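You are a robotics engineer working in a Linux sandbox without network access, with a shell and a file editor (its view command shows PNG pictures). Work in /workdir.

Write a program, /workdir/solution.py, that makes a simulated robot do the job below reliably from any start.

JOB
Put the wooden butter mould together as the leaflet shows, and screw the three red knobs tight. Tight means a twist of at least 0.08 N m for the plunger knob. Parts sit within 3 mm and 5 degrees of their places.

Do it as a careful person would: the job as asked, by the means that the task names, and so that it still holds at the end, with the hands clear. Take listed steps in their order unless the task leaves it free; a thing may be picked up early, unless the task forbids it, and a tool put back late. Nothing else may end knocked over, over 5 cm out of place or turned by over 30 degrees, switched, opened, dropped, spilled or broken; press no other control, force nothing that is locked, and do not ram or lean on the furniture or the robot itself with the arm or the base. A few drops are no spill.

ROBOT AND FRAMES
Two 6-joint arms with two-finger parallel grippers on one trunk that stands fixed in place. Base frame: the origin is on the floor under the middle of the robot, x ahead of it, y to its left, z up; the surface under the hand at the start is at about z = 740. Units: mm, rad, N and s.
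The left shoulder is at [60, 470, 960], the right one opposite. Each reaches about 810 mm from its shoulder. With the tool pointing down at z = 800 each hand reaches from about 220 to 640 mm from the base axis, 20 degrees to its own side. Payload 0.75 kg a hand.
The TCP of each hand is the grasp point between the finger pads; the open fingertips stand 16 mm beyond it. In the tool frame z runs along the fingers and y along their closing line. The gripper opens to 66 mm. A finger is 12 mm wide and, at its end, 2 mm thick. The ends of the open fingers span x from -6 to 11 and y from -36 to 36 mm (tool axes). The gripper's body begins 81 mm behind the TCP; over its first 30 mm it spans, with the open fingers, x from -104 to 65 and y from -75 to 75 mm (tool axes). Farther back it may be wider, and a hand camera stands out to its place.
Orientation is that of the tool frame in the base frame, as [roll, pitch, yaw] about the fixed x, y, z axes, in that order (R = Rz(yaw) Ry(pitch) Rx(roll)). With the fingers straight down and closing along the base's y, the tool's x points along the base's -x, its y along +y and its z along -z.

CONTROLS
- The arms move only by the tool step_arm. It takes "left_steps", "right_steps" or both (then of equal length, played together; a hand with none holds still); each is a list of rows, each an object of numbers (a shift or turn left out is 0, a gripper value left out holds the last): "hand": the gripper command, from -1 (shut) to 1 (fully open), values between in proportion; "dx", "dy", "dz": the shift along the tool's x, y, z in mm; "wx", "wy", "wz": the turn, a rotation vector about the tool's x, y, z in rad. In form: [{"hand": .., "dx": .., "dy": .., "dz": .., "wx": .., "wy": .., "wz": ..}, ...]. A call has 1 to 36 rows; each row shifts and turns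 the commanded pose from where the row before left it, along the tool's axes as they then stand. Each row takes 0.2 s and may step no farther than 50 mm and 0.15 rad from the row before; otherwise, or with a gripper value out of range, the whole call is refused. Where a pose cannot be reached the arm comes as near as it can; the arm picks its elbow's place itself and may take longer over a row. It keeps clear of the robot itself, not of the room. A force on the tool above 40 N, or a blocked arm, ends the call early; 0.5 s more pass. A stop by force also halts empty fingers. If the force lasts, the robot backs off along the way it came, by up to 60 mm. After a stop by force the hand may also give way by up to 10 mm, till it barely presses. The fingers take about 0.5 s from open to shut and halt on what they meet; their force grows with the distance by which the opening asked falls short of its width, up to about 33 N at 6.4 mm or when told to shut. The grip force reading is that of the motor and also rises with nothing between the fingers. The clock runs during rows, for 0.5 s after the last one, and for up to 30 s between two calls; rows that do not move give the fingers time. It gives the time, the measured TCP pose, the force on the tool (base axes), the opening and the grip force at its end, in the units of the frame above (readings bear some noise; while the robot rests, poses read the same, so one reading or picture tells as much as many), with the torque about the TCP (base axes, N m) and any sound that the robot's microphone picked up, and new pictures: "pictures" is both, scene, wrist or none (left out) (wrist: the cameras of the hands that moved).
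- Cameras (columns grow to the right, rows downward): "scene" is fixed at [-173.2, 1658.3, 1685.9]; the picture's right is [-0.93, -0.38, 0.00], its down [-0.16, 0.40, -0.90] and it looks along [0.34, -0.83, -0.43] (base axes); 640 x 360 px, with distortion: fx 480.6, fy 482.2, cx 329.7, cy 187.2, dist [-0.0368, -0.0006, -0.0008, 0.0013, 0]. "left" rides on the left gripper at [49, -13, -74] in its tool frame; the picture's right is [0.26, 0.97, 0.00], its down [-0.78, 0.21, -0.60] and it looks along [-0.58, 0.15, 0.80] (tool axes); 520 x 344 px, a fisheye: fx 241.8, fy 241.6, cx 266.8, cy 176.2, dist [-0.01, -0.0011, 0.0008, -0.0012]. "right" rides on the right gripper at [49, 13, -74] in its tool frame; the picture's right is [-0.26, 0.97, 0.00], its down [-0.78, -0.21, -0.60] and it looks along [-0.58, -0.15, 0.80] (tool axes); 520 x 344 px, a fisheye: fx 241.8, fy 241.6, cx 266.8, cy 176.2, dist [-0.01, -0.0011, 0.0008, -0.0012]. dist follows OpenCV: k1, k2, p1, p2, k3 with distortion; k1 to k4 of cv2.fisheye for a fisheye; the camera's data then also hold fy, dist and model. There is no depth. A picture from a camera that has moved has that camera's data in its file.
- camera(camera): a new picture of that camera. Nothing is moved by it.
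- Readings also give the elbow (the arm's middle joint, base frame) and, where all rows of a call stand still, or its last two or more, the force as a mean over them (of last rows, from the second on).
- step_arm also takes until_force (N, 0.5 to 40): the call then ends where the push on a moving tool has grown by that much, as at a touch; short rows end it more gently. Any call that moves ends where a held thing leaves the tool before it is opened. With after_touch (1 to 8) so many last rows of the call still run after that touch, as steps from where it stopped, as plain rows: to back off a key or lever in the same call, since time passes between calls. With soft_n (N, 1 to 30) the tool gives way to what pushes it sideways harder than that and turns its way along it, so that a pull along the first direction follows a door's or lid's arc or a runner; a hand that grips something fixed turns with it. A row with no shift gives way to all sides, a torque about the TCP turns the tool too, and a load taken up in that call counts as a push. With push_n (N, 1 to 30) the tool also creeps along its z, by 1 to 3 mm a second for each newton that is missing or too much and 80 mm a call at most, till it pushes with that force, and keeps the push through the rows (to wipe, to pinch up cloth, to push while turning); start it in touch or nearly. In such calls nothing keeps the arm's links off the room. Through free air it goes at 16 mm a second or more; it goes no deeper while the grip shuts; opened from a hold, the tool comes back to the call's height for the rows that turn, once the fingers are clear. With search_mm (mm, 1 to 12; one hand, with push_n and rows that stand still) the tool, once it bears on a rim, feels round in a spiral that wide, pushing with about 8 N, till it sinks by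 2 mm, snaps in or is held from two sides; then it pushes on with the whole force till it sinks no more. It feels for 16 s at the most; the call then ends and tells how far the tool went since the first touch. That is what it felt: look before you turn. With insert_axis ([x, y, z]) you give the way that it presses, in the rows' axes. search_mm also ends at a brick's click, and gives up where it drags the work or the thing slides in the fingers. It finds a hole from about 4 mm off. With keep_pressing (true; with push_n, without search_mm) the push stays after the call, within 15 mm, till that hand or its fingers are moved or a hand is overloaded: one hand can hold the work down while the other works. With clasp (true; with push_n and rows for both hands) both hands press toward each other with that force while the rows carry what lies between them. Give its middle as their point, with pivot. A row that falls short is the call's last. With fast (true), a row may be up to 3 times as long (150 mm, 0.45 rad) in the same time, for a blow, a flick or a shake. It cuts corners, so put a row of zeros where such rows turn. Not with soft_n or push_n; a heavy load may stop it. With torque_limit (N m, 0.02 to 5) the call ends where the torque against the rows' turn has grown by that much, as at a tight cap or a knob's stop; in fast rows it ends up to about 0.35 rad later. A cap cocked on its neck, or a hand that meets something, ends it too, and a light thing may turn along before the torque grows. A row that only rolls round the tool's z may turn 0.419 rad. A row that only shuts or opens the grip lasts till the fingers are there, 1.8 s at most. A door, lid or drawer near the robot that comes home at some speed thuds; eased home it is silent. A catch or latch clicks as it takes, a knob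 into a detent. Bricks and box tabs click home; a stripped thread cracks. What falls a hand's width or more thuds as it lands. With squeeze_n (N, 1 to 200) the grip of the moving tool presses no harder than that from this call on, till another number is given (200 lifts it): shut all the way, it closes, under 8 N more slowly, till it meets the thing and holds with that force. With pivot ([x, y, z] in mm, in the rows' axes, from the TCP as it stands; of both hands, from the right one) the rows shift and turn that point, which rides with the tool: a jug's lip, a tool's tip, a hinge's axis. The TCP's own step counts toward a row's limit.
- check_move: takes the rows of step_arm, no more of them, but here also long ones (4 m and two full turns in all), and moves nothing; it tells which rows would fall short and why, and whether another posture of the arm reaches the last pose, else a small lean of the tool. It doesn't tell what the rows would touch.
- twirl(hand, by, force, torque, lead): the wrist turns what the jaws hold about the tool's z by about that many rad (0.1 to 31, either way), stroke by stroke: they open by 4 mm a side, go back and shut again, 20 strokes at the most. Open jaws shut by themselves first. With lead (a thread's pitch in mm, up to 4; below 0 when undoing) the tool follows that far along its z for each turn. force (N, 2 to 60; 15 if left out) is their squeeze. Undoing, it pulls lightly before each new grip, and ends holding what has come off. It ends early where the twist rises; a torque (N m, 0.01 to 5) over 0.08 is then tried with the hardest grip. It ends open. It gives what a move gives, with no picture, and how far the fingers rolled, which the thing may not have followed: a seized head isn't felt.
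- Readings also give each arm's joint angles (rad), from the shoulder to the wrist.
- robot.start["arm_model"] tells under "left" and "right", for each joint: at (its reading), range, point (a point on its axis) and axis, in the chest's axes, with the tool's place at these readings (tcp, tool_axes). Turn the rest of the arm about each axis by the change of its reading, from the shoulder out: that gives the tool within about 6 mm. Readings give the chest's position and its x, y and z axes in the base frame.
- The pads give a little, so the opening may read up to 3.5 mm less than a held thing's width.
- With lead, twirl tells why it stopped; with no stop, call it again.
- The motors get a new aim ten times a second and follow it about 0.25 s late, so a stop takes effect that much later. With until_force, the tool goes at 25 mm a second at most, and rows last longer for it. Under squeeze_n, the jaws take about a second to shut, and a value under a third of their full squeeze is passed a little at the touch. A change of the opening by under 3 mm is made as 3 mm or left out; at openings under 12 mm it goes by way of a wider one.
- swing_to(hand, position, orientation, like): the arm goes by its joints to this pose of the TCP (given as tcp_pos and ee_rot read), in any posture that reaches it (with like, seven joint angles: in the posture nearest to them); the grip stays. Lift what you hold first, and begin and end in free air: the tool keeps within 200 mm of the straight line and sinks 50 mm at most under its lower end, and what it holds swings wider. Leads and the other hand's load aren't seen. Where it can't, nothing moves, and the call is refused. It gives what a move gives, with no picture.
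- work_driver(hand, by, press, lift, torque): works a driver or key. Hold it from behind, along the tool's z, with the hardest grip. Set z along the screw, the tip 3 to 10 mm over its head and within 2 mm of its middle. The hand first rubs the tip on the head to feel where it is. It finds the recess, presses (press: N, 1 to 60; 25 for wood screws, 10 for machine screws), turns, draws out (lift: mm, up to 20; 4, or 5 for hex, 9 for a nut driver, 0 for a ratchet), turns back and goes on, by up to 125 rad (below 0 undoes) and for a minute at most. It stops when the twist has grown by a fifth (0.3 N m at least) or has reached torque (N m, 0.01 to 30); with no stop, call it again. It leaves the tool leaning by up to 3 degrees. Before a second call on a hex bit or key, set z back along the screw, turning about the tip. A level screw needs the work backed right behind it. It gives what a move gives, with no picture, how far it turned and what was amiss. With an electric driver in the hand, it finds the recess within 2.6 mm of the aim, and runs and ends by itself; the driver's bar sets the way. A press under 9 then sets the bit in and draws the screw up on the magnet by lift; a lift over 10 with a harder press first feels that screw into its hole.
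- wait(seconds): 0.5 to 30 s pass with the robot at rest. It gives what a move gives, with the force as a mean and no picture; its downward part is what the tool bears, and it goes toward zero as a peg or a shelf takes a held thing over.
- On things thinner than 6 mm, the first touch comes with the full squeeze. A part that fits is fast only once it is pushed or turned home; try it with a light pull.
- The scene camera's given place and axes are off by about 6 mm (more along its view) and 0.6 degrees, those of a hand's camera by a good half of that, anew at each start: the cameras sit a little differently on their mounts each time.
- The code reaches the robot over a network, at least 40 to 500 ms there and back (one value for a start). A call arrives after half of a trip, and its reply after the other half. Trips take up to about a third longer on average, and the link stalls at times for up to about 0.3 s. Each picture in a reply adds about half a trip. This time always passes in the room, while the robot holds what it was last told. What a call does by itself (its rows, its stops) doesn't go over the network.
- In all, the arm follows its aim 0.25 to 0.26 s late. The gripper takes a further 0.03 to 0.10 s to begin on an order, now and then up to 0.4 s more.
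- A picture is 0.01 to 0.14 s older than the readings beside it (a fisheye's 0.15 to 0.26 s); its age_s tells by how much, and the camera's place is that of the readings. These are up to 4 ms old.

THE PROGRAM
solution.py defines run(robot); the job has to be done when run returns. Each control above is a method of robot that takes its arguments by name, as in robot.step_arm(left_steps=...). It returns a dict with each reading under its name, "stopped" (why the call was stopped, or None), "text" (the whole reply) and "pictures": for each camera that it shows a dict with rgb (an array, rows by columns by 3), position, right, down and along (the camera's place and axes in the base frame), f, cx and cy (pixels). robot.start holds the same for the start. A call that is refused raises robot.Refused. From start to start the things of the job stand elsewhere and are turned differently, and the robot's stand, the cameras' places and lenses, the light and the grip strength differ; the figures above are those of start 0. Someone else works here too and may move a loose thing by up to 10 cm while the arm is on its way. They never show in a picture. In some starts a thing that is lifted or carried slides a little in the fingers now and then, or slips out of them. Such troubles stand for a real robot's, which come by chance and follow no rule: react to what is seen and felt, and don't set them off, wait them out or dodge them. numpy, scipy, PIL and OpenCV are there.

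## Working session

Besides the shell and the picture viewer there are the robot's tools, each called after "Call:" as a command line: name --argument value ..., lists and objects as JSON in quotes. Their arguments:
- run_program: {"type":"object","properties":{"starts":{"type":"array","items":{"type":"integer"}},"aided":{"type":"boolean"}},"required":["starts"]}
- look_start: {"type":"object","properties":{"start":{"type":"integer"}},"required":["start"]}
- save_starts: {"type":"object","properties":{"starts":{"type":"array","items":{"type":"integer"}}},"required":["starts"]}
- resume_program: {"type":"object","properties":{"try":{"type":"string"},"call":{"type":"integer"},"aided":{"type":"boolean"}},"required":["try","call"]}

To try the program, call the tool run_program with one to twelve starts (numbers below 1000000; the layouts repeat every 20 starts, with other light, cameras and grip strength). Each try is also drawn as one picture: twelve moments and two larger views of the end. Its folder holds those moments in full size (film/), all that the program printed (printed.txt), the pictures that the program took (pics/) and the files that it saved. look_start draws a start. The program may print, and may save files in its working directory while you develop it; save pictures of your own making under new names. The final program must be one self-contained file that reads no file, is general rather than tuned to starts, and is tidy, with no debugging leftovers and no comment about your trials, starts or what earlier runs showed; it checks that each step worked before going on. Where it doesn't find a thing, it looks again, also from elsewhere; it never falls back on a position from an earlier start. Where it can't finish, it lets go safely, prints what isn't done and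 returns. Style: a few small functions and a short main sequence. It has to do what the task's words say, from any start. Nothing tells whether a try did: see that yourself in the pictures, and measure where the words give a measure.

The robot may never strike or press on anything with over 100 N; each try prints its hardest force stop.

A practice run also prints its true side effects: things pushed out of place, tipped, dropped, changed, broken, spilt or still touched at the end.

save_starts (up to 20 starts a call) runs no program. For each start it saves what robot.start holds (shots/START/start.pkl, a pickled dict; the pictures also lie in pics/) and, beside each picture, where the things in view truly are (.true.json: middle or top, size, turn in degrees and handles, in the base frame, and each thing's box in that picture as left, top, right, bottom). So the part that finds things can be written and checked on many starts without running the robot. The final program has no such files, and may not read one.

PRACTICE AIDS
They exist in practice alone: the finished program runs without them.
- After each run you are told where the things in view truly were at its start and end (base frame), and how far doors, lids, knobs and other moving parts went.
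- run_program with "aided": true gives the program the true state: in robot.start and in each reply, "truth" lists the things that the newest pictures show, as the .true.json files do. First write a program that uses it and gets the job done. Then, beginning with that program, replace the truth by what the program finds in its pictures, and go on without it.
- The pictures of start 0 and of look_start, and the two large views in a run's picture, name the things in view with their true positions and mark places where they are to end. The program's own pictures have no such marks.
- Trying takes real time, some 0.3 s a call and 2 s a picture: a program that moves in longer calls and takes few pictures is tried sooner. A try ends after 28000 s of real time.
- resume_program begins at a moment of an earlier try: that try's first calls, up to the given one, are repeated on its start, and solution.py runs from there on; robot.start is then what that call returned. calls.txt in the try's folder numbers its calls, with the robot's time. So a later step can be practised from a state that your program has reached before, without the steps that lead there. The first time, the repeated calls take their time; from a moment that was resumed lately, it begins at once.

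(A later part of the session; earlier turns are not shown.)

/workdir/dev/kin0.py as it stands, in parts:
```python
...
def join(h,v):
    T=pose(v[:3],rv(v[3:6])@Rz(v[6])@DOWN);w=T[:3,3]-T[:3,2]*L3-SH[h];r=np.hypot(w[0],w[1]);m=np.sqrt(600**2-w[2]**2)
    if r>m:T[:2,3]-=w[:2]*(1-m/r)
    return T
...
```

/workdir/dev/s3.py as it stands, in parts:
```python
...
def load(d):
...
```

```bash
cd /workdir; for r in 22 33 20; do echo == $r; grep -nE 'twist|tight|PRINT' runs/026_start$r/trace.txt | cut -c1-100 | awk '{printf "%s | ", $0} END {print ""}' | sed 's/  */ /g' | cut -c1-4500; done; cat dev/q1.py dev/tr.sh dev/tt.py
```

```text
== 22
793:[652 t1133] twist 0.025 | 794:[660 t1142] twist 0.023 | 795:[667 t1150] twist 0.035 | 796:[674 t1158] twist 0.022 | 797:[681 t1166] twist 0.023 | 798:[688 t1174] twist 0.042 | 799:[695 t1182] twist 0.113 | 800:[702 t1190] twist 0.277 | 801:[703 t1192] tight True | 928:[821 t1418] twist 0.03 | 929:[829 t1428] twist 0.01 | 930:[836 t1436] twist 0.002 | 931:[843 t1444] twist -0.0 | 932:[850 t1452] twist -0.003 | 933:[857 t1460] twist 0.023 | 934:[864 t1468] twist 0.138 | 935:[871 t1476] twist 0.275 | 936:[872 t1478] tight True | 969:[896 t1512] PRINT Trying again: the right arm stopped (out of reach). | 1107:[1038 t1774] twist 0.005 | 1108:[1046 t1783] twist -0.002 | 1109:[1053 t1791] twist 0.027 | 1110:[1060 t1799] twist -0.008 | 1111:[1067 t1807] twist 0.023 | 1112:[1074 t1815] twist 0.017 | 1113:[1081 t1823] twist 0.06 | 1114:[1088 t1831] twist 0.013 | 1115:[1095 t1839] twist 0.012 | 1116:[1102 t1847] twist 0.008 | 1117:[1109 t1855] twist 0.028 | 1118:[1116 t1863] twist 0.055 | 1119:[1123 t1871] twist 0.102 | 1120:[1130 t1879] twist 0.112 | 1121:[1137 t1887] twist 0.147 | 1122:[1144 t1895] twist 0.155 | 1123:[1145 t1897] tight False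 | 1150:[1175 t1940] twist 0.005 | 1151:[1183 t1950] twist 0.008 | 1152:[1190 t1957] twist 0.012 | 1153:[1197 t1965] twist 0.023 | 1154:[1204 t1973] twist 0.025 | 1155:[1211 t1981] twist 0.007 | 1156:[1218 t1989] twist 0.043 | 1157:[1225 t1996] twist 0.068 | 1158:[1232 t2004] twist 0.147 | 1159:[1239 t2012] twist 0.172 | 1160:[1240 t2014] tight True | 1175:[1242 t2017] PRINT The mould is together and its knobs are tight. | 
== 33
784:[653 t912] twist 0.02 | 785:[661 t919] twist -0.015 | 786:[668 t924] twist 0.023 | 787:[675 t930] twist 0.033 | 788:[682 t935] twist 0.035 | 789:[689 t941] twist 0.025 | 790:[696 t946] twist 0.053 | 791:[703 t952] twist 0.055 | 792:[710 t958] twist 0.063 | 793:[717 t964] twist 0.073 | 794:[724 t969] twist 0.07 | 795:[731 t975] twist 0.1 | 796:[738 t980] twist 0.112 | 797:[745 t986] twist 0.1 | 798:[752 t991] twist 0.045 | 799:[759 t997] twist 0.018 | 800:[760 t998] tight False | 823:[787 t1027] twist 0.008 | 824:[795 t1034] twist 0.012 | 825:[802 t1040] twist 0.022 | 826:[809 t1045] twist 0.052 | 827:[816 t1051] twist 0.093 | 828:[823 t1056] twist -0.002 | 829:[830 t1062] twist 0.043 | 830:[837 t1068] twist 0.035 | 831:[844 t1073] twist 0.048 | 832:[851 t1079] twist 0.075 | 833:[858 t1084] twist 0.108 | 834:[865 t1090] twist 0.117 | 835:[872 t1095] twist 0.108 | 836:[879 t1101] twist 0.107 | 837:[886 t1106] twist 0.098 | 838:[893 t1112] twist 0.118 | 839:[894 t1113] tight False | 865:[924 t1146] twist 0.005 | 866:[932 t1152] twist 0.012 | 867:[939 t1158] twist 0.03 | 868:[946 t1164] twist 0.022 | 869:[953 t1169] twist 0.005 | 870:[960 t1175] twist 0.022 | 871:[967 t1180] twist 0.043 | 872:[974 t1186] twist 0.07 | 873:[981 t1191] twist 0.24 | 874:[982 t1192] tight True | 967:[1075 t1349] twist -0.008 | 968:[1083 t1356] twist 0.017 | 969:[1090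 t1361] twist -0.003 | 970:[1097 t1367] twist 0.01 | 971:[1104 t1372] twist 0.04 | 972:[1111 t1378] twist 0.063 | 973:[1118 t1383] twist -0.007 | 974:[1125 t1389] twist 0.02 | 975:[1132 t1395] twist 0.008 | 976:[1139 t1400] twist -0.002 | 977:[1146 t1406] twist 0.023 | 978:[1153 t1411] twist 0.077 | 979:[1160 t1417] twist 0.083 | 980:[1167 t1422] twist 0.085 | 981:[1174 t1428] twist 0.145 | 982:[1175 t1429] tight True | 1104:[1296 t1620] twist 0.01 | 1105:[1304 t1626] twist 0.012 | 1106:[1311 t1632] twist 0.055 | 1107:[1318 t1637] twist 0.162 | 1108:[1319 t1638] tight True | 1121:[1321 t1641] PRINT The mould is together and its knobs are tight. | 
== 20
486:[434 t618] PRINT Trying again: the left arm stopped (out of reach). | 576:[516 t727] PRINT Trying again: the plunger is not where it was. | 691:[610 t851] PRINT Trying again: the plunger is not where it was. | 1007:[885 t1320] twist -0.003 | 1008:[893 t1327] twist -0.01 | 1009:[900 t1333] twist 0.057 | 1010:[907 t1338] twist -0.002 | 1011:[914 t1343] twist 0.065 | 1012:[921 t1349] twist 0.142 | 1013:[928 t1354] twist 0.205 | 1014:[929 t1355] tight True | 1150:[1010 t1457] PRINT Trying again: the knob is not where it was. | 1205:[1049 t1551] PRINT Trying again: the fingers missed the knob. | 1228:[1082 t1609] twist -0.008 | 1229:[1090 t1616] twist -0.008 | 1230:[1097 t1621] twist 0.038 | 1231:[1104 t1627] twist 0.005 | 1232:[1111 t1632] twist 0.01 | 1233:[1118 t1638] twist -0.007 | 1234:[1125 t1643] twist 0.007 | 1235:[1132 t1649] twist 0.12 | 1236:[1139 t1654] twist 0.155 | 1237:[1140 t1655] tight True | 1418:[1307 t1901] twist -0.005 | 1419:[1315 t1907] twist 0.025 | 1420:[1322 t1912] twist -0.02 | 1421:[1329 t1918] twist 0.005 | 1422:[1336 t1923] twist -0.018 | 1423:[1343 t1929] twist 0.057 | 1424:[1350 t1934] twist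 0.015 | 1425:[1357 t1940] twist 0.033 | 1426:[1364 t1945] twist 0.043 | 1427:[1371 t1950] twist 0.055 | 1428:[1378 t1956] twist 0.09 | 1429:[1385 t1961] twist 0.087 | 1430:[1392 t1967] twist 0.098 | 1431:[1399 t1972] twist 0.098 | 1432:[1406 t1978] twist 0.123 | 1433:[1413 t1983] twist 0.185 | 1434:[1414 t1984] tight True | 1449:[1416 t1986] PRINT The mould is together and its knobs are tight. | 
import pickle,sys,numpy as np
np.set_printoptions(precision=2,suppress=True,linewidth=220)
L=pickle.load(open(f'/workdir/runs/{sys.argv[1]}/log.pkl','rb'))
h=sys.argv[2]
for i in range(int(sys.argv[3]),int(sys.argv[4])+1):
    n,k,r=L[i]
    rows=k.get(h+'_steps',[])
    d=f"{len(rows)}x{ {a:round(b,2) for a,b in rows[0].items()} }" if rows and len(rows[0])<3 else n
    T=[(t['name'].split()[-1],*np.round(t['centre'],1),round(t['yaw'])) for t in r.get('truth',[]) if any(x in t['name'] for x in sys.argv[5].split(','))] if len(sys.argv)>5 else ''
    print(i,d,np.array(r[h+'_tcp_pos']),np.array(r[h+'_ft_force']),r[h+'_ft_torque'][2],r[h+'_opening'],r[h+'_joint angles'][-1],*[' '.join(map(str,t)) for t in T])
#!/bin/sh
# tr.sh run from to
awk -v a=$2 -v b=$3 '{n=substr($1,2)+0} n>=a&&n<=b' runs/$1/trace.txt | cut -c1-${W:-150}
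"truth at calls: tt.py run name-part calls..."
import pickle,sys
L=pickle.load(open(f'/workdir/runs/{sys.argv[1]}/log.pkl','rb'))
for i in sys.argv[3:]:
    print(i,*[(t['name'].split()[-1],*map(round,t['centre']),'yaw',round(t['yaw']),t['tilt'],*map(round,t['foot_top_z'])) for t in L[int(i)][2]['truth'] if any(n in t['name'] for n in sys.argv[2].split(','))])
```

```bash
cd /workdir; python3 - <<'E'
import pickle,numpy as np
np.set_printoptions(precision=2,suppress=True,linewidth=220)
L=pickle.load(open('runs/026_start33/log.pkl','rb'));h='right'
for i in range(590,990):
    n,k,r=L[i];rows=k.get(h+'_steps',[])
    if rows and rows[0]=={'dz':0.0} and not k.get('pictures'):continue
    if rows and len(rows[0])>3 and len(rows)<2: continue
    d=f"{len(rows)}x{ {a:round(b,2) for a,b in rows[0].items()} }" if rows and len(rows[0])<3 else n
    T=[(*np.round(t['centre'],1),round(t['yaw']),t['tilt']) for t in r.get('truth',[]) if 'knob' in t['name'] and t['centre'][2]>800] if k.get('pictures') else ''
    print(i,d,np.array(r[h+'_tcp_pos']),np.array(r[h+'_ft_force']),r[h+'_ft_torque'][2],r[h+'_opening'],r[h+'_joint angles'][-1],*[' '.join(map(str,t)) for t in T])
E
```

```text
596 4x{'wz': -0.23} [406.1 -29.7 872.9] [ 2.8  2.1 -0.2] 0.02 30.4 -0.267
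597 11x{'wz': 0.28} [406.3 -30.4 873.1] [3.2 4.5 1.3] 0.03 30.4 2.845
598 2x{'hand': 0.3} [406.3 -30.4 873.1] [-0.3  0.4 -0.2] -0.02 43.6 2.855
599 step_arm [408.6 -29.1 924.8] [ 4.1  5.2 -3.3] -0.04 43.6 2.861
600 2x{'hand': 1.0} [408.1 -28.7 926.2] [ 2.9  3.3 -2.8] -0.02 66.0 2.859
601 1x{'dz': 0.0} [408.1 -28.7 926.2] [ 2.1  4.  -2.8] 0.0 66.0 2.859 407.0 -38.0 862.0 -82 0
602 2x{'hand': 0.3} [408.2 -28.7 928.3] [-0.2 -1.1 -3.5] -0.01 42.9 2.859
603 swing_to [408.2 -28.6 928.3] [ 5.4  7.2 -0.2] -0.02 42.9 2.859
604 step_arm [408.1 -29.  921.2] [4.9 5.9 1.3] 0.01 42.9 0.007
605 1x{'dz': 0.0} [408.1 -29.  921.2] [4.1 5.7 2.7] -0.01 42.9 0.005 407.0 -38.0 862.0 -82 0
618 10x{'wz': -0.28} [406.  -32.9 861. ] [-6.1 -8.9 -1.4] -0.04 42.9 -2.838
619 2x{'hand': -1.0} [406.3 -32.5 861. ] [-4.2 -5.8  0.6] 0.0 27.4 -2.847
620 19x{'wz': 0.3} [405.8 -31.7 860.3] [-2.9 -1.9  0.2] 0.02 27.1 2.834
621 2x{'hand': 0.3} [405.8 -32.  861.3] [-7.5 -7.8 -0.7] 0.04 43.2 2.841
622 19x{'wz': -0.3} [405.7 -32.8 859.6] [-5.6 -7.8 -1.2] 0.02 43.2 -2.833
623 2x{'hand': -1.0} [406.3 -31.4 861.7] [2.4 3.3 1.7] -0.04 27.4 -2.838
624 19x{'wz': 0.3} [405.7 -31.7 860. ] [-2.8 -2.8  0.8] 0.01 27.1 2.838
625 2x{'hand': 0.3} [405.4 -31.9 860. ] [-5.  -6.4 -1. ] 0.02 43.2 2.847
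626 19x{'wz': -0.3} [406.  -32.6 860.6] [-3.  -3.8 -0.9] 0.02 43.2 -2.847
627 2x{'hand': -1.0} [406.7 -32.1 860.7] [-3.6 -6.2  0.1] -0.01 29.4 -2.848
628 19x{'wz': 0.3} [405.7 -31.8 859.7] [-3.4 -3.   0.6] 0.04 29.0 2.836
629 2x{'hand': 0.3} [405.4 -32.2 859.7] [-3.9 -5.1 -0.1] 0.04 42.9 2.845
630 19x{'wz': -0.3} [406.1 -31.8 860.6] [-3.8 -4.9 -0.4] 0.01 42.9 -2.838
631 2x{'hand': -1.0} [405.9 -31.8 860.6] [-4.2 -5.1 -0.4] -0.04 29.4 -2.85
632 20x{'wz': 0.29} [406.1 -31.6 861.9] [-4.6 -4.9  0.1] 0.03 29.0 2.84
633 2x{'hand': 0.3} [406.2 -31.7 861.9] [-1.8 -2.   0.7] 0.05 42.9 2.848
634 19x{'wz': -0.3} [406.6 -31.9 862.3] [-1.3 -1.1  1.2] -0.05 42.9 -2.833
635 2x{'hand': -1.0} [406.6 -31.8 862.3] [-1.8 -2.1 -0.7] 0.01 29.7 -2.847
636 19x{'wz': 0.3} [405.7 -31.3 862.5] [-4.4 -4.5 -0.7] -0.02 29.0 2.843
637 2x{'hand': 0.3} [406.1 -31.6 862.5] [-7.6 -9.3 -1.1] 0.05 42.9 2.85
638 20x{'wz': -0.29} [407.  -31.7 861.8] [0.3 1.2 2.2] 0.03 42.9 -2.838
639 2x{'hand': -1.0} [406.9 -31.7 861.8] [-3.7 -4.5  0. ] 0.01 29.4 -2.848
640 19x{'wz': 0.3} [405.7 -31.2 860.7] [-2.7 -3.2  0.4] 0.03 29.0 2.838
641 2x{'hand': 0.3} [406.  -31.8 861.5] [-7.2 -9.2 -1.2] 0.03 43.2 2.847
642 19x{'wz': -0.3} [406.9 -31.8 860.7] [-0.5 -0.3  1.3] -0.03 43.2 -2.833
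643 2x{'hand': -1.0} [406.8 -31.7 860.7] [2.6 3.5 1.9] 0.04 30.0 -2.845
644 19x{'wz': 0.3} [409.3 -34.9 861.1] [3.1 1.4 0.9] -0.11 28.7 -1.101
645 2x{'hand': 0.3} [406.5 -32.8 860.8] [-1.3 -1.2  0.1] -0.03 42.6 -1.107
646 4x{'wz': 0.25} [406.1 -32.9 861. ] [-1.8 -1.1 -0.5] 0.0 42.6 -0.112
647 1x{'wz': 0.11} [407.3 -33.3 861. ] [-0.1 -0.6 -0.1] 0.0 42.6 0.002
654 2x{'hand': -1.0} [406.8 -33.1 860.9] [3.9 6.6 1.3] -0.03 30.7 0.003
655 1x{'wz': 0.02} [406.4 -32.9 861. ] [-4.3 -4.3  0.2] 0.02 30.4 0.03
662 1x{'wz': 0.02} [406.2 -32.8 861. ] [-3.3 -3.3  0.3] 0.04 30.4 0.044
669 1x{'wz': 0.02} [406.1 -32.8 861. ] [-4.1 -3.8 -0.7] 0.03 30.4 0.063
676 1x{'wz': 0.02} [406.1 -32.8 861. ] [-3.  -3.1  0.3] 0.08 30.4 0.082
683 1x{'wz': 0.02} [406.1 -32.8 861. ] [-1.2 -0.3 -0.8] 0.05 30.4 0.099
690 1x{'wz': 0.02} [405.9 -32.6 861. ] [-4.5 -3.9 -0.2] 0.05 30.4 0.122
697 1x{'wz': 0.02} [405.6 -32.5 861.1] [-3.5 -3.8 -0.3] 0.07 29.7 0.147
704 1x{'wz': 0.02} [405.1 -32.5 861.2] [-3.9 -2.8  1.4] 0.07 29.7 0.159
711 1x{'wz': 0.02} [404.8 -32.4 861.6] [-7.4 -7.4 -0.2] 0.09 29.7 0.178
718 1x{'wz': 0.02} [404.5 -32.1 861.8] [-1.8  1.9  1.2] 0.12 29.7 0.199
725 1x{'wz': 0.02} [404.6 -31.5 860.8] [-0.8  1.5  1.5] 0.12 29.4 0.216
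732 1x{'wz': 0.02} [404.5 -31.4 860.8] [2.2 3.9 2. ] 0.08 29.4 0.232
739 1x{'wz': 0.02} [404.  -31.4 860.8] [-5.2 -3.7  0.2] 0.1 29.4 0.253
746 1x{'wz': 0.02} [404.3 -31.2 861.2] [1.8 3.1 2.8] 0.05 29.0 0.279
753 1x{'wz': 0.02} [404.7 -31.3 860.4] [5.4 7.8 5.4] 0.0 29.0 0.304
760 2x{'hand': 0.3} [405.6 -32.1 860.3] [-4.9 -5.4  0.1] 0.04 42.9 0.305
761 step_arm [405.6 -29.6 911.1] [ 0.4  0.7 -3.8] -0.03 42.9 0.293
762 2x{'hand': 0.3} [405.5 -29.6 911.4] [ 1.   0.7 -4.3] 0.0 42.9 0.293
763 swing_to [405.6 -29.5 911.5] [ 1.5  1.8 -3.5] -0.03 42.9 0.293
764 step_arm [406.3 -31.8 908.9] [6.  6.9 0.6] 0.0 42.9 0.005
765 1x{'dz': 0.0} [406.4 -31.9 909. ] [6.3 7.4 0.8] -0.06 42.9 0.003 407.0 -38.0 855.0 98 0
776 10x{'wz': -0.29} [406.4 -34.4 858.1] [1.2 2.9 1.1] -0.02 42.9 -2.848
777 2x{'hand': -1.0} [405.6 -34.7 856.6] [-4.8 -5.3  1.2] -0.03 29.0 -2.855
778 20x{'wz': 0.29} [405.5 -33.9 856.6] [-0.2  0.2  0.1] 0.06 29.0 -2.69
779 2x{'hand': 0.3} [405.4 -34.1 856.3] [5.1 6.3 0.4] -0.02 43.2 -2.693
780 9x{'wz': 0.29} [404.7 -33.9 856.6] [-2.3 -2.7 -0.1] 0.02 43.2 -0.11
781 1x{'wz': 0.11} [404.4 -34.3 857.2] [-6.8 -7.5 -1.8] 0.02 43.2 0.007
788 2x{'hand': -1.0} [404.4 -34.3 857.2] [-0.9 -1.6 -0.7] -0.01 30.4 0.009
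789 1x{'wz': 0.02} [404.4 -34.3 857.2] [-1.8 -3.1  0.7] 0.0 30.4 0.028
796 1x{'wz': 0.02} [404.4 -34.3 857.2] [-2.3 -3.  -0.5] 0.02 30.4 0.045
803 1x{'wz': 0.02} [404.8 -34.  858. ] [-6.  -8.5 -0.1] 0.05 30.4 0.066
810 1x{'wz': 0.02} [404.8 -33.9 858.1] [-1.3 -1.3 -0.1] 0.09 30.4 0.086
817 1x{'wz': 0.02} [404.8 -33.9 858.1] [-3.1 -2.6 -0.2] 0.02 29.7 0.11
824 1x{'wz': 0.02} [404.5 -33.7 858. ] [-2.7 -1.4  1. ] 0.03 29.0 0.126
831 1x{'wz': 0.02} [404.3 -33.5 858. ] [-2.9 -1.3  0.8] 0.02 29.0 0.15
838 1x{'wz': 0.02} [404.1 -33.6 857.9] [-2.2 -2.5 -0.7] 0.04 29.0 0.164
845 1x{'wz': 0.02} [403.9 -33.4 857.9] [-3.9 -3.9  0.3] 0.09 29.0 0.187
852 1x{'wz': 0.02} [403.6 -33.3 857.9] [0.6 1.2 1. ] 0.11 29.0 0.206
859 1x{'wz': 0.02} [403.5 -33.1 857.8] [0.2 0.2 0.1] 0.12 29.0 0.222
866 1x{'wz': 0.02} [403.3 -33.  857.8] [-5.4 -4.7  0.4] 0.17 29.0 0.237
873 1x{'wz': 0.02} [403.1 -32.9 857.8] [-5.3 -5.1  0.7] 0.12 28.7 0.262
880 1x{'wz': 0.02} [402.7 -32.9 858. ] [-5.9 -5.2  0.4] 0.12 28.7 0.278
887 1x{'wz': 0.02} [402.6 -32.7 858. ] [1.  3.8 1.5] 0.13 28.7 0.298
894 2x{'hand': 0.3} [403.6 -33.2 858. ] [4.  4.6 0.9] 0.01 42.6 0.305
895 step_arm [404.7 -32.8 909. ] [ 0.4  0.2 -3.8] 0.0 42.6 0.305
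896 2x{'hand': 0.3} [404.8 -32.5 909.6] [ 0.1  0.4 -4.1] 0.0 42.6 0.305
897 swing_to [404.8 -32.4 909.6] [ 6.4  8.  -0.7] 0.01 42.6 0.305
898 step_arm [405.1 -33.8 904.5] [ 6.5  7.4 -0.1] -0.02 42.6 0.005
899 1x{'dz': 0.0} [405.1 -33.8 904.5] [ 2.5  2.9 -1.1] -0.02 42.6 0.003 407.0 -38.0 855.0 97 0
913 10x{'wz': -0.29} [405.5 -34.7 862.6] [-7.4 -8.1 -0.1] 0.02 42.6 -2.84
914 2x{'hand': -1.0} [404.2 -33.9 862.9] [-6.  -8.9  0. ] 0.01 30.7 -2.85
915 20x{'wz': 0.29} [403.8 -33.  863. ] [3.8 4.2 0. ] -0.09 31.4 -2.573
916 2x{'hand': 0.3} [403.8 -32.9 862.6] [2.7 5.  0.2] 0.01 43.2 -2.58
917 9x{'wz': 0.28} [403.4 -33.9 861.8] [3.  3.2 1.2] 0.01 43.2 -0.105
918 1x{'wz': 0.1} [403.9 -33.7 862.9] [4.3 4.7 1.2] -0.03 43.2 0.0
925 2x{'hand': -1.0} [404.  -33.6 862.7] [ 3.   2.4 -0.2] 0.02 30.4 0.003
926 1x{'wz': 0.02} [404.  -33.5 862.6] [3.3 4.1 2. ] 0.08 30.4 0.017
933 1x{'wz': 0.02} [404.  -33.5 862.6] [-1.4 -2.2  0.4] 0.02 30.4 0.037
940 1x{'wz': 0.02} [403.9 -33.6 862.6] [-5.9 -7.  -0.3] 0.02 30.4 0.058
947 1x{'wz': 0.02} [403.9 -33.6 862.6] [ 1.   1.6 -0.5] 0.01 30.4 0.08
954 1x{'wz': 0.02} [403.9 -33.5 862.6] [2.1 0.9 0.3] 0.01 30.4 0.096
961 1x{'wz': 0.02} [403.8 -33.5 862.6] [0.9 1.5 1.1] 0.03 30.4 0.117
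968 1x{'wz': 0.02} [403.6 -33.3 862.6] [0.5 1.5 1.9] 0.12 30.4 0.131
975 1x{'wz': 0.02} [403.5 -33.3 862.6] [2.4 3.9 1.9] 0.26 30.4 0.141
982 2x{'hand': 0.3} [403.5 -33.3 862.6] [ 2.4  4.  -0.2] 0.02 43.6 0.159
983 step_arm [403.8 -32.5 912.8] [ 1.2  0.9 -4.3] -0.01 43.6 0.148
984 1x{'dz': 0.0} [403.7 -32.6 912.9] [ 1.3  0.9 -3.7] 0.0 43.6 0.148 407.0 -38.0 855.0 96 0
985 2x{'hand': 0.3} [403.7 -32.6 912.9] [ 0.4  1.5 -4.9] -0.03 43.6 0.148
986 swing_to [403.6 -32.7 913.1] [ 6.5  7.6 -0.9] -0.03 43.6 0.148
987 step_arm [ 465.9 -431.5  852.2] [-0.5 -0.1  2.6] 0.05 43.6 0.082
988 step_arm [ 465.1 -432.   799.1] [ 1.6 -0.1  3.3] -0.02 43.6 0.089
989 1x{'dz': 0.0} [ 465.4 -431.8  798.2] [ 0.1 -0.1  2.6] 0.0 43.6 0.089 407.0 -38.0 855.0 96 0
```

```bash
cd /workdir
W=170 dev/tr.sh 026_start22 874 915; W=170 dev/tr.sh 026_start20 418 436; python3 - <<'E'
import pickle
L=pickle.load(open('runs/026_start22/log.pkl','rb'))
print(L[896][2]['text'])
for i in range(880,897):print(i,L[i][2]['right_joint angles'],L[i][2]['right_ft_force'])
print(L[0][2]['arm_model']['right'])
E
```

```text
[874 t1481]   look right []
[874 t1481]      m base True [0.72 0.7  0.66] [-0.55 -0.24  0.   -0.   -0.    0.02]
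[874 t1481]      m side True [0.67 0.6  1.26] [ 1.07  0.45  0.    0.    0.   -0.03]
[874 t1481]      m side True [0.73 0.92 1.53] [ 0.69 -0.48  0.    0.   -0.    0.06]
[874 t1481]      m divider True [0.69 0.92 0.51] [ 0.61 -0.37  0.   -0.    0.   -0.09]
[874 t1481]      m divider True [0.67 0.77 0.81] [ 0.84 -0.09  0.    0.    0.   -0.11]
[874 t1481]      m end True [0.71 0.9  0.26] [ 0.37  0.2   0.    0.   -0.    0.17]
[874 t1481]      m end True [0.63 0.99 0.08] [ 0.06 -0.02  0.    0.    0.    0.1 ]
[874 t1481]      m yoke True [0.66 0.99 1.37] [ 0.98 -0.7   0.    0.   -0.    0.04]
[874 t1481]      m knob True [0.58 0.98 0.65] [ 0.67 -0.35 -2.48 -0.   -0.    0.  ]
[874 t1481]   sits knob True [-0.68  0.33  1.52  0.    0.   -0.  ] [-0.21  0.33  1.52 -0.   -0.   -0.  ]
[874 t1481] advance knob
[874 t1481] take ('knob', 'right', array([ 646.48, -149.58,  740.  ]), 'tilt', 25, 'goal', array([ 500., -150.,  740.]))
[879 t1492]   look right []
[879 t1492]      m knob True [0.63 0.98 5.67] [-0.08  0.96  0.   -0.   -0.    3.8 ]
[880 t1494]        l [ -9.65 -13.71  30.13  -0.43   0.52  -0.4 ] Fz 1.6 lead [ -1. -12. -10.   7.   1.  -7.]
[881 t1495]        l [ -6.82 -12.14  30.48  -0.27   0.26  -0.26] Fz 1.6 lead [  0.  -8. -16.   3.   7.   0.]
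[882 t1496]        l [ -5.92 -10.63  23.49  -0.37   0.38  -0.24] Fz 1.7 lead [  2. -10. -13.   4.   4.   1.]
[883 t1497]        l [-5.17 -7.18 18.15 -0.35  0.39 -0.35] Fz 2.0 lead [  2.  -4. -24.   3.   8.   0.]
[884 t1498]        l [-3.54 -5.11 12.38 -0.35  0.44 -0.34] Fz 3.0 lead [  2.  -3. -26.   3.   9.   0.]
[885 t1499]        l [-1.19 -4.17 10.73 -0.28  0.26 -0.41] Fz 1.1 lead [  2.  -6. -18.   3.   7.  -1.]
[886 t1501]        l [-2.19 -3.12  9.03 -0.34  0.42 -0.27] Fz 1.5 lead [  1.  -9. -15.   2.  10.   1.]
[887 t1502]        l [-2.64 -3.27  6.09 -0.43  0.63 -0.24] Fz 2.1 lead [  2.  -9. -19.   2.   9.   1.]
[888 t1503]        l [-1.19 -2.57  8.   -0.42  0.69 -0.3 ] Fz 2.7 lead [  2. -10. -11.   3.   2.  -2.]
[889 t1504]        l [-1.62 -1.91  6.78 -0.63  0.74 -0.18] Fz 3.9 lead [  1. -11.  -4.   7.  -5.  -4.]
[890 t1505]        l [-2.1  -2.14  4.5  -0.69  0.91 -0.23] Fz 2.4 lead [  0.  -8. -11.   7.  -5.  -5.]
[891 t1506]        l [ 1.45 -0.77  7.4  -0.5   0.35 -0.27] Fz 2.6 lead [ 1. -3. -7.  8. -3. -5.]
[892 t1508]        l [-0.37 -0.32  7.95 -0.48  0.82  0.12] Fz 4.3 lead [ 0. -2. -4.  3. -1. -1.]
[893 t1509]        l [-1.58 -1.11  7.92 -0.75  1.23  0.15] Fz 4.4 lead [-2.  0. -2.  6. -3. -7.]
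[894 t1510]        l [-2.27 -1.53  5.34 -0.83  1.38  0.1 ] Fz 2.7 lead [ -5.  -0.  -6.   7.   3. -10.]
[895 t1511]        l [-2.3  -1.61  4.44 -0.87  1.32  0.23] Fz 3.0 lead [ -5.  14. -32.   6.  14.  -5.]
[896 t1512]    TEXT step_arm None ['right hand out of reach, approached as far as the arm can: row 1 (row 1: joint 2 at its end (1 is at the shoulder); short by 4.0 mm an
[896 t1512] PRINT Trying again: the right arm stopped (out of reach).
[896 t1512] advance knob
[896 t1512] take ('knob', 'right', array([ 646.4 , -148.63,  740.  ]), 'tilt', 25, 'goal', array([ 500., -150.,  740.]))
[902 t1523]   look right []
[902 t1523]      m knob True [0.61 0.98 8.15] [-0.3  -0.84  0.   -0.   -0.   -3.75]
[903 t1525]        l [-11.62  -9.74  31.87   0.19   0.53   0.17] Fz 2.5 lead [  4.  -9. -20.  -9.   0.   9.]
[904 t1526]        l [-10.2   -7.08  25.82  -0.06   0.34   0.11] Fz 1.2 lead [  1.  -5. -26.  -0.   5.   2.]
[905 t1527]        l [-7.85 -5.94 18.31 -0.06  0.34  0.11] Fz 2.4 lead [  1.  -4. -33.  -0.  10.   3.]
[906 t1528]        l [-4.37 -3.97 14.7  -0.03  0.13 -0.02] Fz 1.8 lead [  1.   0. -36.   2.  13.  -0.]
[907 t1529]        l [-3.45 -2.33 11.79 -0.04  0.08 -0.01] Fz 1.9 lead [ -0.  -2. -29.   4.   8.  -3.]
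[908 t1530]        l [-3.9  -2.58  8.27 -0.14  0.29 -0.01] Fz 2.4 lead [ -1.  -4. -26.   4.   4.  -4.]
[909 t1531]        l [-1.64 -1.34  7.63 -0.06  0.05  0.13] Fz 2.2 lead [ -1.  -5. -22.   4.   6.  -2.]
[910 t1532]        l [-1.64 -1.34  7.63 -0.06  0.05  0.13] Fz 1.8 lead [ -2.  -4. -22.   4.   9.  -2.]
[911 t1534]        l [-2.35 -1.61  6.64 -0.18  0.31  0.16] Fz 2.2 lead [ -2.  -5. -20.   4.   8.  -3.]
[912 t1535]        l [-2.32 -0.82  2.74 -0.12  0.66  0.19] Fz 1.9 lead [ -2. -12. -13.  -0.   3.  -2.]
[913 t1536]        l [-0.35 -1.19  3.42 -0.05  0.56  0.12] Fz 2.0 lead [ -1.  -4. -23.  -1.   6.  -1.]
[914 t1537]        l [-0.38 -1.22  0.61 -0.1   0.66  0.12] Fz 3.8 lead [  1.  -4. -22.  -1.   4.   1.]
[915 t1538]        l [ 0.48 -0.79  1.12 -0.01  0.52  0.07] Fz 3.0 lead [  2.  -0. -28.  -3.   8.   3.]
[420 t606]   look left []
[420 t606]      m plunger True [0.68 0.6  1.07] [ 0.4   0.18 -0.22 -0.09 -0.18  0.25]
[421 t607]        l [-29.77   0.84  21.75   0.03   0.46  -0.11] Fz 4.8 lead [ -6. -15.  -1.  14.  -1. -12.]
[422 t608]        l [-26.19  -1.32  17.32   0.05   0.44  -0.37] Fz 4.5 lead [ -1. -12.  -7.   6.   0.  -4.]
[423 t609]        l [-23.8    0.77  16.08  -0.     0.44  -0.33] Fz 3.9 lead [  0. -16.  -1.   8.  -2.  -4.]
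[424 t610]        l [-18.75   1.95  11.93   0.04   0.48  -0.51] Fz 3.4 lead [ -1. -12. -11.   2.   4.  -0.]
[425 t611]        l [-13.41  -0.69   9.32  -0.09   0.81  -0.72] Fz 4.4 lead [  0. -11.  -7.  25.  -1. -22.]
[426 t611]        l [-10.79   0.86   6.63   0.21   0.92  -0.01] Fz 4.0 lead [  1. -10. -10.  21.  -5. -21.]
[427 t612]        l [-7.83  1.24  5.6   0.2   0.88  0.09] Fz 3.7 lead [  1. -13.  -4.  22.  -7. -22.]
[428 t613]        l [-6.09  0.35  5.31  0.09  0.83  0.08] Fz 3.8 lead [  1. -12.  -5.  23.  -6. -22.]
[429 t614]        l [-5.06 -0.17  2.2   0.2   0.84 -0.03] Fz 4.0 lead [  1. -15.  -3.  22.  -5. -23.]
[430 t615]        l [-2.33  1.54  2.75  0.14  0.79  0.09] Fz 3.7 lead [ -1. -13.  -4.  21.  -4. -22.]
[431 t616]        l [-1.17  1.33  1.54  0.13  0.85  0.19] Fz 3.6 lead [ -2.  -9.  -9.  21.  -5. -21.]
[432 t616]        l [-0.57  1.37  2.55 -0.    0.6   0.31] Fz 2.1 lead [ -4.   6. -33.   3.   7.  -0.]
[433 t617]        l [-0.66  1.76  1.53 -0.11  0.46  0.46] Fz 1.7 lead [ -6.  19. -56. -14.  17.  19.]
[434 t618]    TEXT step_arm None ['left hand out of reach, approached as far as the arm can: row 1 (row 1: joint 2 at its end (1 is at the shoulder); short by 3.0 mm and 
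[434 t618] PRINT Trying again: the left arm stopped (out of reach).
[434 t618] advance plunger
[434 t618] take ('plunger', 'left', array([774.65, 243.75, 740.  ]), 'tilt', 55, 'goal', array([530., 210., 740.]))
time: 1512.3
left_tcp_pos: [375.8, 525.2, 1017.6]
left_ee_rot: [3.11, -0.03, -3.115]
left_ft_force: [0.1, -0.2, 0.0]
left_ft_torque: [-0.09, 0.05, 0.02]
left_opening: 65.7
left_grasp_force: 0.0
left_joint angles: [-0.152, -0.099, 0.0, 1.829, -0.037, 1.438, -0.12]
left_elbow: [88.9, 474.1, 1264.1]
right_tcp_pos: [644.7, -146.8, 767.9]
right_ee_rot: [3.11, 0.454, -2.15]
right_ft_force: [2.8, 2.5, 3.2]
right_ft_torque: [-0.18, 0.21, 0.04]
right_opening: 42.8
right_grasp_force: 0.0
right_joint angles: [0.428, 1.216, 0.0, 0.56, 0.311, 1.014, -0.689]
right_elbow: [335.0, -345.0, 1008.0]
right hand out of reach, approached as far as the arm can: row 1 (row 1: joint 2 at its end (1 is at the shoulder); short by 4.0 mm and 0.0 rad)
right joints allow a turn about the tool's z of: [3.665, -2.269]
chest position: [0.1, 0.0, 959.9]
chest axes: [[1.0, 0.0, 0.0], [0.0, 1.0, 0.0], [0.0, 0.0, 1.0]]
880 [0.415, 1.068, 0.0, 0.775, 0.328, 0.935, -0.719] [-14.1, -6.1, 1.6]
881 [0.415, 1.082, 0.0, 0.747, 0.328, 0.944, -0.719] [-15.9, -7.2, 1.6]
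882 [0.417, 1.105, 0.0, 0.724, 0.326, 0.946, -0.716] [-16.7, -6.9, 1.7]
883 [0.422, 1.127, 0.0, 0.698, 0.323, 0.948, -0.707] [-17.3, -8.0, 2.0]
884 [0.424, 1.154, 0.0, 0.663, 0.321, 0.956, -0.702] [-16.8, -8.4, 3.0]
885 [0.424, 1.171, 0.0, 0.635, 0.319, 0.963, -0.698] [-17.9, -8.9, 1.1]
886 [0.426, 1.175, 0.0, 0.632, 0.319, 0.965, -0.698] [-0.6, 0.0, 1.5]
887 [0.426, 1.182, 0.0, 0.627, 0.319, 0.967, -0.698] [-17.0, -7.3, 2.1]
888 [0.426, 1.192, 0.0, 0.6, 0.316, 0.984, -0.691] [-17.7, -8.7, 2.7]
889 [0.428, 1.197, 0.0, 0.593, 0.312, 0.988, -0.689] [-18.3, -8.0, 3.9]
890 [0.428, 1.201, 0.0, 0.592, 0.312, 0.988, -0.688] [-14.5, -6.5, 2.4]
891 [0.428, 1.213, 0.0, 0.56, 0.309, 0.997, -0.684] [-20.2, -9.1, 2.6]
892 [0.428, 1.213, 0.0, 0.557, 0.314, 1.009, -0.689] [-20.9, -10.5, 4.3]
893 [0.428, 1.213, 0.0, 0.555, 0.311, 1.019, -0.686] [-22.0, -10.8, 4.4]
894 [0.428, 1.215, 0.0, 0.559, 0.311, 1.016, -0.686] [2.6, 0.8, 2.7]
895 [0.428, 1.216, 0.0, 0.56, 0.311, 1.014, -0.689] [2.6, 1.5, 3.0]
896 [0.428, 1.216, 0.0, 0.56, 0.311, 1.014, -0.689] [2.8, 2.5, 3.2]
{'at': [0.29514, 0.01518, 0.0, 1.47271, 0.00105, 1.66714, 0.29234], 'range': [[-3.05433, 3.05433], [-1.81514, 1.22173], [0.0, 0.0], [0.03491, 3.10669], [-3.05433, 3.05433], [-1.8326, 2.19911], [-3.05433, 3.05433]], 'point': [[60.0, -470.0, -48.1], [60.0, -470.0, 0.0], [60.0, -470.0, 0.0], [121.3, -451.4, 299.1], [312.0, -393.4, 315.6], [407.4, -364.4, 323.9], [406.0, -364.7, 219.2]], 'axis': [[0.0, 0.0, 1.0], [-0.2909, 0.9568, 0.0], [0.0, 0.0, 0.0], [-0.2909, 0.9568, 0.0], [0.9535, 0.2899, 0.0828], [-0.2909, 0.9567, 0.001], [-0.0131, -0.0029, -0.9999]], 'slides': [False, False, False, False, False, False, False], 'tcp': [404.8, -365.0, 124.2], 'tool_axes': [[-0.9999, -0.0021, 0.0123], [-0.0021, 1.0, -0.0028], [-0.0123, -0.0029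, -0.9999]]}
```

```bash
cd /workdir; python3 - <<'E'
import pickle
L=pickle.load(open('shots/0/start.pkl','rb'))
print(L['arm_model']['left']['range'],L['arm_model']['left']['at'])
E
cat dev/p8.py dev/p9.py; cat dev/d1.py; cat src/p4_vision.py
```

```text
[[-3.05433, 3.05433], [-1.81514, 1.22173], [0.0, 0.0], [0.03491, 3.10669], [-3.05433, 3.05433], [-1.8326, 2.19911], [-3.05433, 3.05433]] [0.93619, 0.43476, 0.0, 1.13342, 0.00157, 1.58668, 0.93532]
from fake import *
from p9 import why
from collections import Counter
k=int(sys.argv[1]);go(k%100,seed=k//100);s=go.scene
seat=LEAFLET[sum(bool(t.seat) for t in s.things)];goals=seat_poses(s,seat);print('base',gap(pose(),s.things[0].pose),'goal',goals[0][:3,3],[span(a,goals[0]) for a in s.arms])
for t in s.named(seat.kind):
    if t.seat:continue
    why(s,t);print(gap(pose(),t.pose),[span(a,t.pose) for a in s.arms]);C=Counter()
    for tool,pinch in grasps(t,True):
        for arm in s.arms:
            if grasp_cost(s,arm,t,tool,pinch)<np.inf:
                for g in goals:
                    T=g@inv(t.pose)@tool
                    r='lean' if tilt(T)>(.05 if t.name=='knob' else .45) else 'reach' if arm.leeway(T)<1 else 'above' if arm.leeway(at(z=seat.hover)@T)<.5 else min((round(clearance(apply(T,hand_points(pinch.opening)),[o])),o.name) for o in s.obstacles(t))
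                    C[arm.name,r]+=1
                    if tilt(T)<.01:print(arm.name,r,arm.joints_for(T),norm(arm.wrist(T)))
    print(C)
from dv import *
from collections import Counter
def why(s,t):
    C=Counter()
    for tool,pinch in grasps(t,True):
        for arm in s.arms:
            above=tool@at(z=-HOVER);pts=apply(np.array([tool,above]),hand_points(pinch.opening))
            if tilt(tool)>1.06:continue
            if min(arm.leeway(np.array([tool,above,at(z=25)@tool]))-(.25,0,0))<0:r='reach'
            elif apply(tool,PALM)[:,2].min()<TABLE+8:r='palm'
            elif clearance(pts,[t])<1:r='self'
            else:
                c,n=min((clearance(pts,[o]),o.name) for o in s.obstacles(t));r='OK' if c>3 else f'{n} {c:.0f}'
            C[arm.name,pinch.width,r]+=1
    print(t.name,t.pose[:3,3],dict(C))
if __name__=='__main__':
    s,i,truth=snap(sys.argv[1]);print([(t.name,t.pose[:2,3]) for t in s.fixtures])
    for t in s.named(LEAFLET[i].kind):
        if not t.seat:why(s,t)
import pickle,sys,re,numpy as np
np.set_printoptions(precision=0,suppress=True,linewidth=220)
for run in sys.argv[1:]:
    L=pickle.load(open(f'/workdir/runs/{run}/log.pkl','rb'));ev=[];cur=[]
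    for l in open(f'/workdir/runs/{run}/trace.txt'):
        m=re.match(r'\[(\d+) .*\]        l .* lead \[(.*)\]',l)
        if m:cur.append((int(m[1]),np.array(m[2].split(),float)))
        elif cur:
            if len(cur)>6 and ('eased' in l or 'BLOCKED' in l):i=cur[0][0];h='left' if 'left_steps' in L[i][1] else 'right';ev.append((h,i,np.median([c[1] for c in cur[:6]],0),L[i][2][h+'_joint angles'][1]))
            cur=[]
    ev+=[(k['hand'],i,'SWING','') for i,(n,k,r) in enumerate(L) if n=='swing_to']
    print(run)
    for h in('left','right'):print(h,*[f'{i}:{str(v).replace(".","")}' for a,i,v,q in sorted(ev,key=lambda e:e[1]) if a==h])
# ---------------------------------------------------------------------------------------------
# Pictures

class View:
    """A picture from a hand's camera, with the posture in which it was taken."""

    def __init__(self, arm, picture, mask_fingers=True):
        self.arm, self.joints, self.lens = arm, arm.joints, picture
        self.image = cv2.GaussianBlur(np.asarray(picture["rgb"], np.float32), (0, 0), 0.6)
        self.logs = np.log(cv2.GaussianBlur(self.image, (0, 0), 1) + 6)
        rows, columns = np.indices(self.image.shape[:2])
        blind = np.uint8(np.hypot(columns - picture["cx"], rows - picture["cy"]) > 255)
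        blind[[0, -1]] = blind[:, [0, -1]] = 1
        for side, z in product((1, -1), range(15, -80, -5)) if mask_fingers else ():
            self.paint(blind, apply(arm.tool, finger_points(arm.opening, side, (z, z - 5))))
        self.free = cv2.dilate(blind, np.ones((9, 9))) == 0
        self.colours = {}

    @property
    def camera(self):
        return self.arm.camera_for(self.joints, self.arm.errors)

    def project(self, points):
        """The pixels of points given in the camera's frame."""
        radius = np.maximum(np.hypot(points[..., 0], points[..., 1]), 1e-9)
        angle = np.arctan2(radius, points[..., 2])
        scale = angle * np.polyval([*self.lens["dist"][::-1], 1], np.minimum(angle, 1.5) ** 2) / radius
        return points[..., :2] * scale[..., None] * (self.lens["f"], self.lens["fy"]) + (self.lens["cx"], self.lens["cy"])

    def pixels(self, points):
        return self.project(apply(inv(self.camera), points))

    def index(self, pixels):
        column, row = np.moveaxis(np.rint(pixels).astype(int), -1, 0)
        return np.clip(row, 0, self.free.shape[0] - 1), np.clip(column, 0, self.free.shape[1] - 1)

    def paint(self, mask, points):
        cv2.fillConvexPoly(mask, cv2.convexHull(np.rint(self.pixels(points)).astype(np.int32)), 1)

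    def table_samples(self):
        where = self.index(self.pixels(grid(range(240, 700, 12), range(-480, 600, 12), [TABLE])))
        return self.logs[where][self.free[where]]

    def sort_colours(self, table):
        """Mark each material by its hue beside the table's, in a way that shade hardly changes."""
        red, green, blue = np.moveaxis(self.logs - table, -1, 0)
        yellow = green - blue
        hue = red - green - 0.55 * yellow
        self.colours = {"pale": (hue < -0.033) & (abs(yellow - 0.11) < 0.21), "dark": (hue > 0.045) & (hue < 0.19),
                        "russet": (hue > 0.19) & (hue < 0.52), "red": hue > 0.52,
                        "white": (yellow < -0.17) & (hue < 0.1) & (green > -0.2), "any": self.free}
        return self

    @cached_property
    def slopes(self):
        """How much of an edge, from 0 to 1, lies across each of eight directions near each pixel."""
        across, down = cv2.Sobel(self.logs, -1, 1, 0), cv2.Sobel(self.logs, -1, 0, 1)
        xx, xy, yy = [(a * b).sum(2) for a, b in ((across, across), (across, down), (down, down))]
        squares = [c * c * xx + 2 * c * s * xy + s * s * yy for c, s in turn(Z, np.arange(8) * np.pi / 8)[:, :2, 0].tolist()]
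        return np.array([cv2.GaussianBlur(np.sqrt(np.clip(square, 0, 1)), (0, 0), 1.3) for square in squares])

    def lines(self, frame, edges):
        """The pixel, normal and length in the picture of edge samples whose frame is given from the camera."""
        pixels = self.project(apply(frame, edges[:, 0]))
        run = self.project(apply(frame, edges[:, 0] + edges[:, 1])) - pixels
        return pixels, unit(run)[:, ::-1] * (-1, 1), norm(run, axis=1)

    def crossings(self, pixels, normals, reach):
        """The offsets and strengths of the picture's edges along each normal."""
        offsets, along = np.arange(-reach - 1, reach + 1.1, 0.5), normals[:, None, ::-1] * (1, -1)
        spots = pixels[:, None] + offsets[:, None] * normals[:, None]
        profile = np.mean([cv2.remap(self.image, np.float32(spots + shift * along), None, cv2.INTER_CUBIC,
                                     borderMode=cv2.BORDER_REPLICATE) for shift in (-1.2, 0, 1.2)], 0)
        slope = norm(profile[:, 4:] - profile[:, :-4], axis=2)
        before, here, after = slope[:, :-2], slope[:, 1:-1], slope[:, 2:]
        peak = (here > before) & (here >= after)
        contrast = (here / (norm(profile[:, 3:-3], axis=2) + 40)) ** 2
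        return (offsets[3:-3] + peak * 0.25 * (before - after) / np.minimum(before - 2 * here + after, -1e-6),
                peak * contrast / (contrast + 0.07 ** 2))


def some(edges, count):
    """So many samples, spread evenly along the edges."""
    return edges[np.argsort(RANDOM.random(len(edges)) / norm(edges[:, 1], axis=1))[:count]]


def flesh(edges, depth=2.5):
    """Points just inside a body, behind its edges."""
    return edges[:, 0] - depth * unit(edges[:, 2] + edges[:, 3])


def hidden(eye, points, things, margin=-0.35):
    """Which points have one of the things between them and the eye."""
    result = np.zeros(len(points), bool)
    for thing in things:
        start = apply(inv(thing.pose), points)
        way = unit(apply(inv(thing.pose), eye) - start) + 1e-9
        low, high = [(corner - start[:, None]) / way[:, None]
                     for corner in (thing.boxes[:, 0] - margin, thing.boxes[:, 1] + margin)]
        result |= (np.maximum(low, high).min(2) > np.maximum(np.minimum(low, high).max(2), 1)).any(1)
    return result


def visible_edges(view, thing, things):
    edges, eye = thing.shape.edges, view.camera[:3, 3]
    facing = np.einsum("nij,nj->ni", edges[:, 2:], apply(inv(thing.pose), eye) - edges[:, 0]) > 0
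    sharp = (edges[:, 2] * edges[:, 3]).sum(1) < 0.75
    edges = edges[facing.any(1) & (sharp | ~facing.all(1))]
    edges = edges[view.free[view.index(view.pixels(apply(thing.pose, edges[:, 0])))]]
    return edges[~hidden(eye, apply(thing.pose, edges[:, 0]), things)]


def colour_samples(view, thing, things):
    """Whether the picture has the thing's colour, at points where the thing should be in plain sight."""
    points = apply(thing.pose, flesh(some(visible_edges(view, thing, things), 300)))
    others = [other for other in things if other is not thing]
    where = view.index(view.pixels(points[~hidden(view.camera[:3, 3], points, others, 2)]))
    return view.colours[thing.shape.colour][where]


def evolve(score, poses, root, scales, move=moved):
    """The best pose that breeding finds; root turns unit noise into steps."""
    for scale in scales:
        best = poses[np.argsort(-score(poses))[:20]]
        poses = np.concatenate([best, move(np.repeat(best, 15, 0), scale * RANDOM.normal(size=(15 * len(best), 6)) @ root.T)])
    return poses[score(poses).argmax()]


def likeness(view, thing, edges):
    """A function that scores poses of a thing, given from the camera, by its edges and colour."""
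    normals = view.lines(inv(view.camera) @ thing.pose, edges)[1]
    direction = np.rint(np.arctan2(normals[:, 1], normals[:, 0]) * 8 / np.pi).astype(int) % 8
    colour = np.where(view.free, view.colours[thing.shape.colour], 0.7)

    def score(poses):
        on, inside = [view.index(view.project(apply(poses, points))) for points in (edges[:, 0], flesh(edges))]
        return (np.where(view.free[on], view.slopes[(direction, *on)], 0.25) + 0.5 * colour[inside]).sum(1)

    return score


def rough_fit(view, outer, edges, covariance):
    """Where, within the covariance, the first of the things in edges stands if all move as one."""
    first, total, root = next(iter(edges)), sum(map(len, edges.values())), np.linalg.cholesky(covariance)
    count = min(total, 100 + 30 * len(edges))
    parts = [(likeness(view, thing, some(seen, count * len(seen) // total)), inv(first.pose) @ thing.pose)
             for thing, seen in edges.items()]

    def score(poses):
        strain = ((gap(first.local, poses) @ inv(root).T) ** 2).sum(1)
        return sum(part(outer @ poses @ offset) for part, offset in parts) / count - 0.002 * strain

    return evolve(score, moved(first.local, 1.2 * RANDOM.normal(size=(800, 6)) @ root.T), root, (0.5, 0.3, 0.15, 0.08))


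def lonely(pixels, normals):
    """Which edge samples have no parallel edge so near that the two would blur together."""
    pairs = cKDTree(pixels).query_pairs(4.0, output_type="ndarray")
    one, other = pairs.T
    apart = abs(((pixels[one] - pixels[other]) * normals[one]).sum(1))
    crowded = (abs((normals[one] * normals[other]).sum(1)) > 0.9) & (apart > 0.5) & (apart < 2.6)
    return ~np.isin(np.arange(len(pixels)), pairs[crowded])


def fine_fit(view, outer, prior, start, edges, covariance):
    """Pull the edges onto the picture's. Gives the step from the prior, its information, the share matched and of how much."""
    step, stiffness = gap(prior, start), inv(covariance)
    for blur in (2.5, 1.5, 1.0, 0.8):
        pixels, normals, lengths = view.lines(outer @ moved(prior, step), edges)
        offsets, strengths = view.crossings(pixels, normals, round(2 * blur + 2))
        worth = np.minimum(lengths / 5, 1) * np.where(lonely(pixels, normals), 1, 0.1)
        nudged = view.project(apply(outer @ moved(prior, step + 1e-5 * np.eye(6)), edges[:, 0]))
        slope, first = ((nudged - pixels) * normals).sum(2).T / 1e-5, step
        for _ in range(5):
            misses = offsets - (slope @ (step - first))[:, None]
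            pulls = strengths * np.exp(-0.5 * (misses / blur) ** 2)
            pull = pulls.sum(1) + 1e-9
            matched = worth * pull / (pull + 0.3)
            weighted = slope.T * matched / blur ** 2
            step = step + np.linalg.solve(weighted @ slope + stiffness, weighted @ ((pulls * misses).sum(1) / pull) - stiffness @ step)
    return step, weighted @ slope, matched.sum() / worth.sum(), worth.sum()
```

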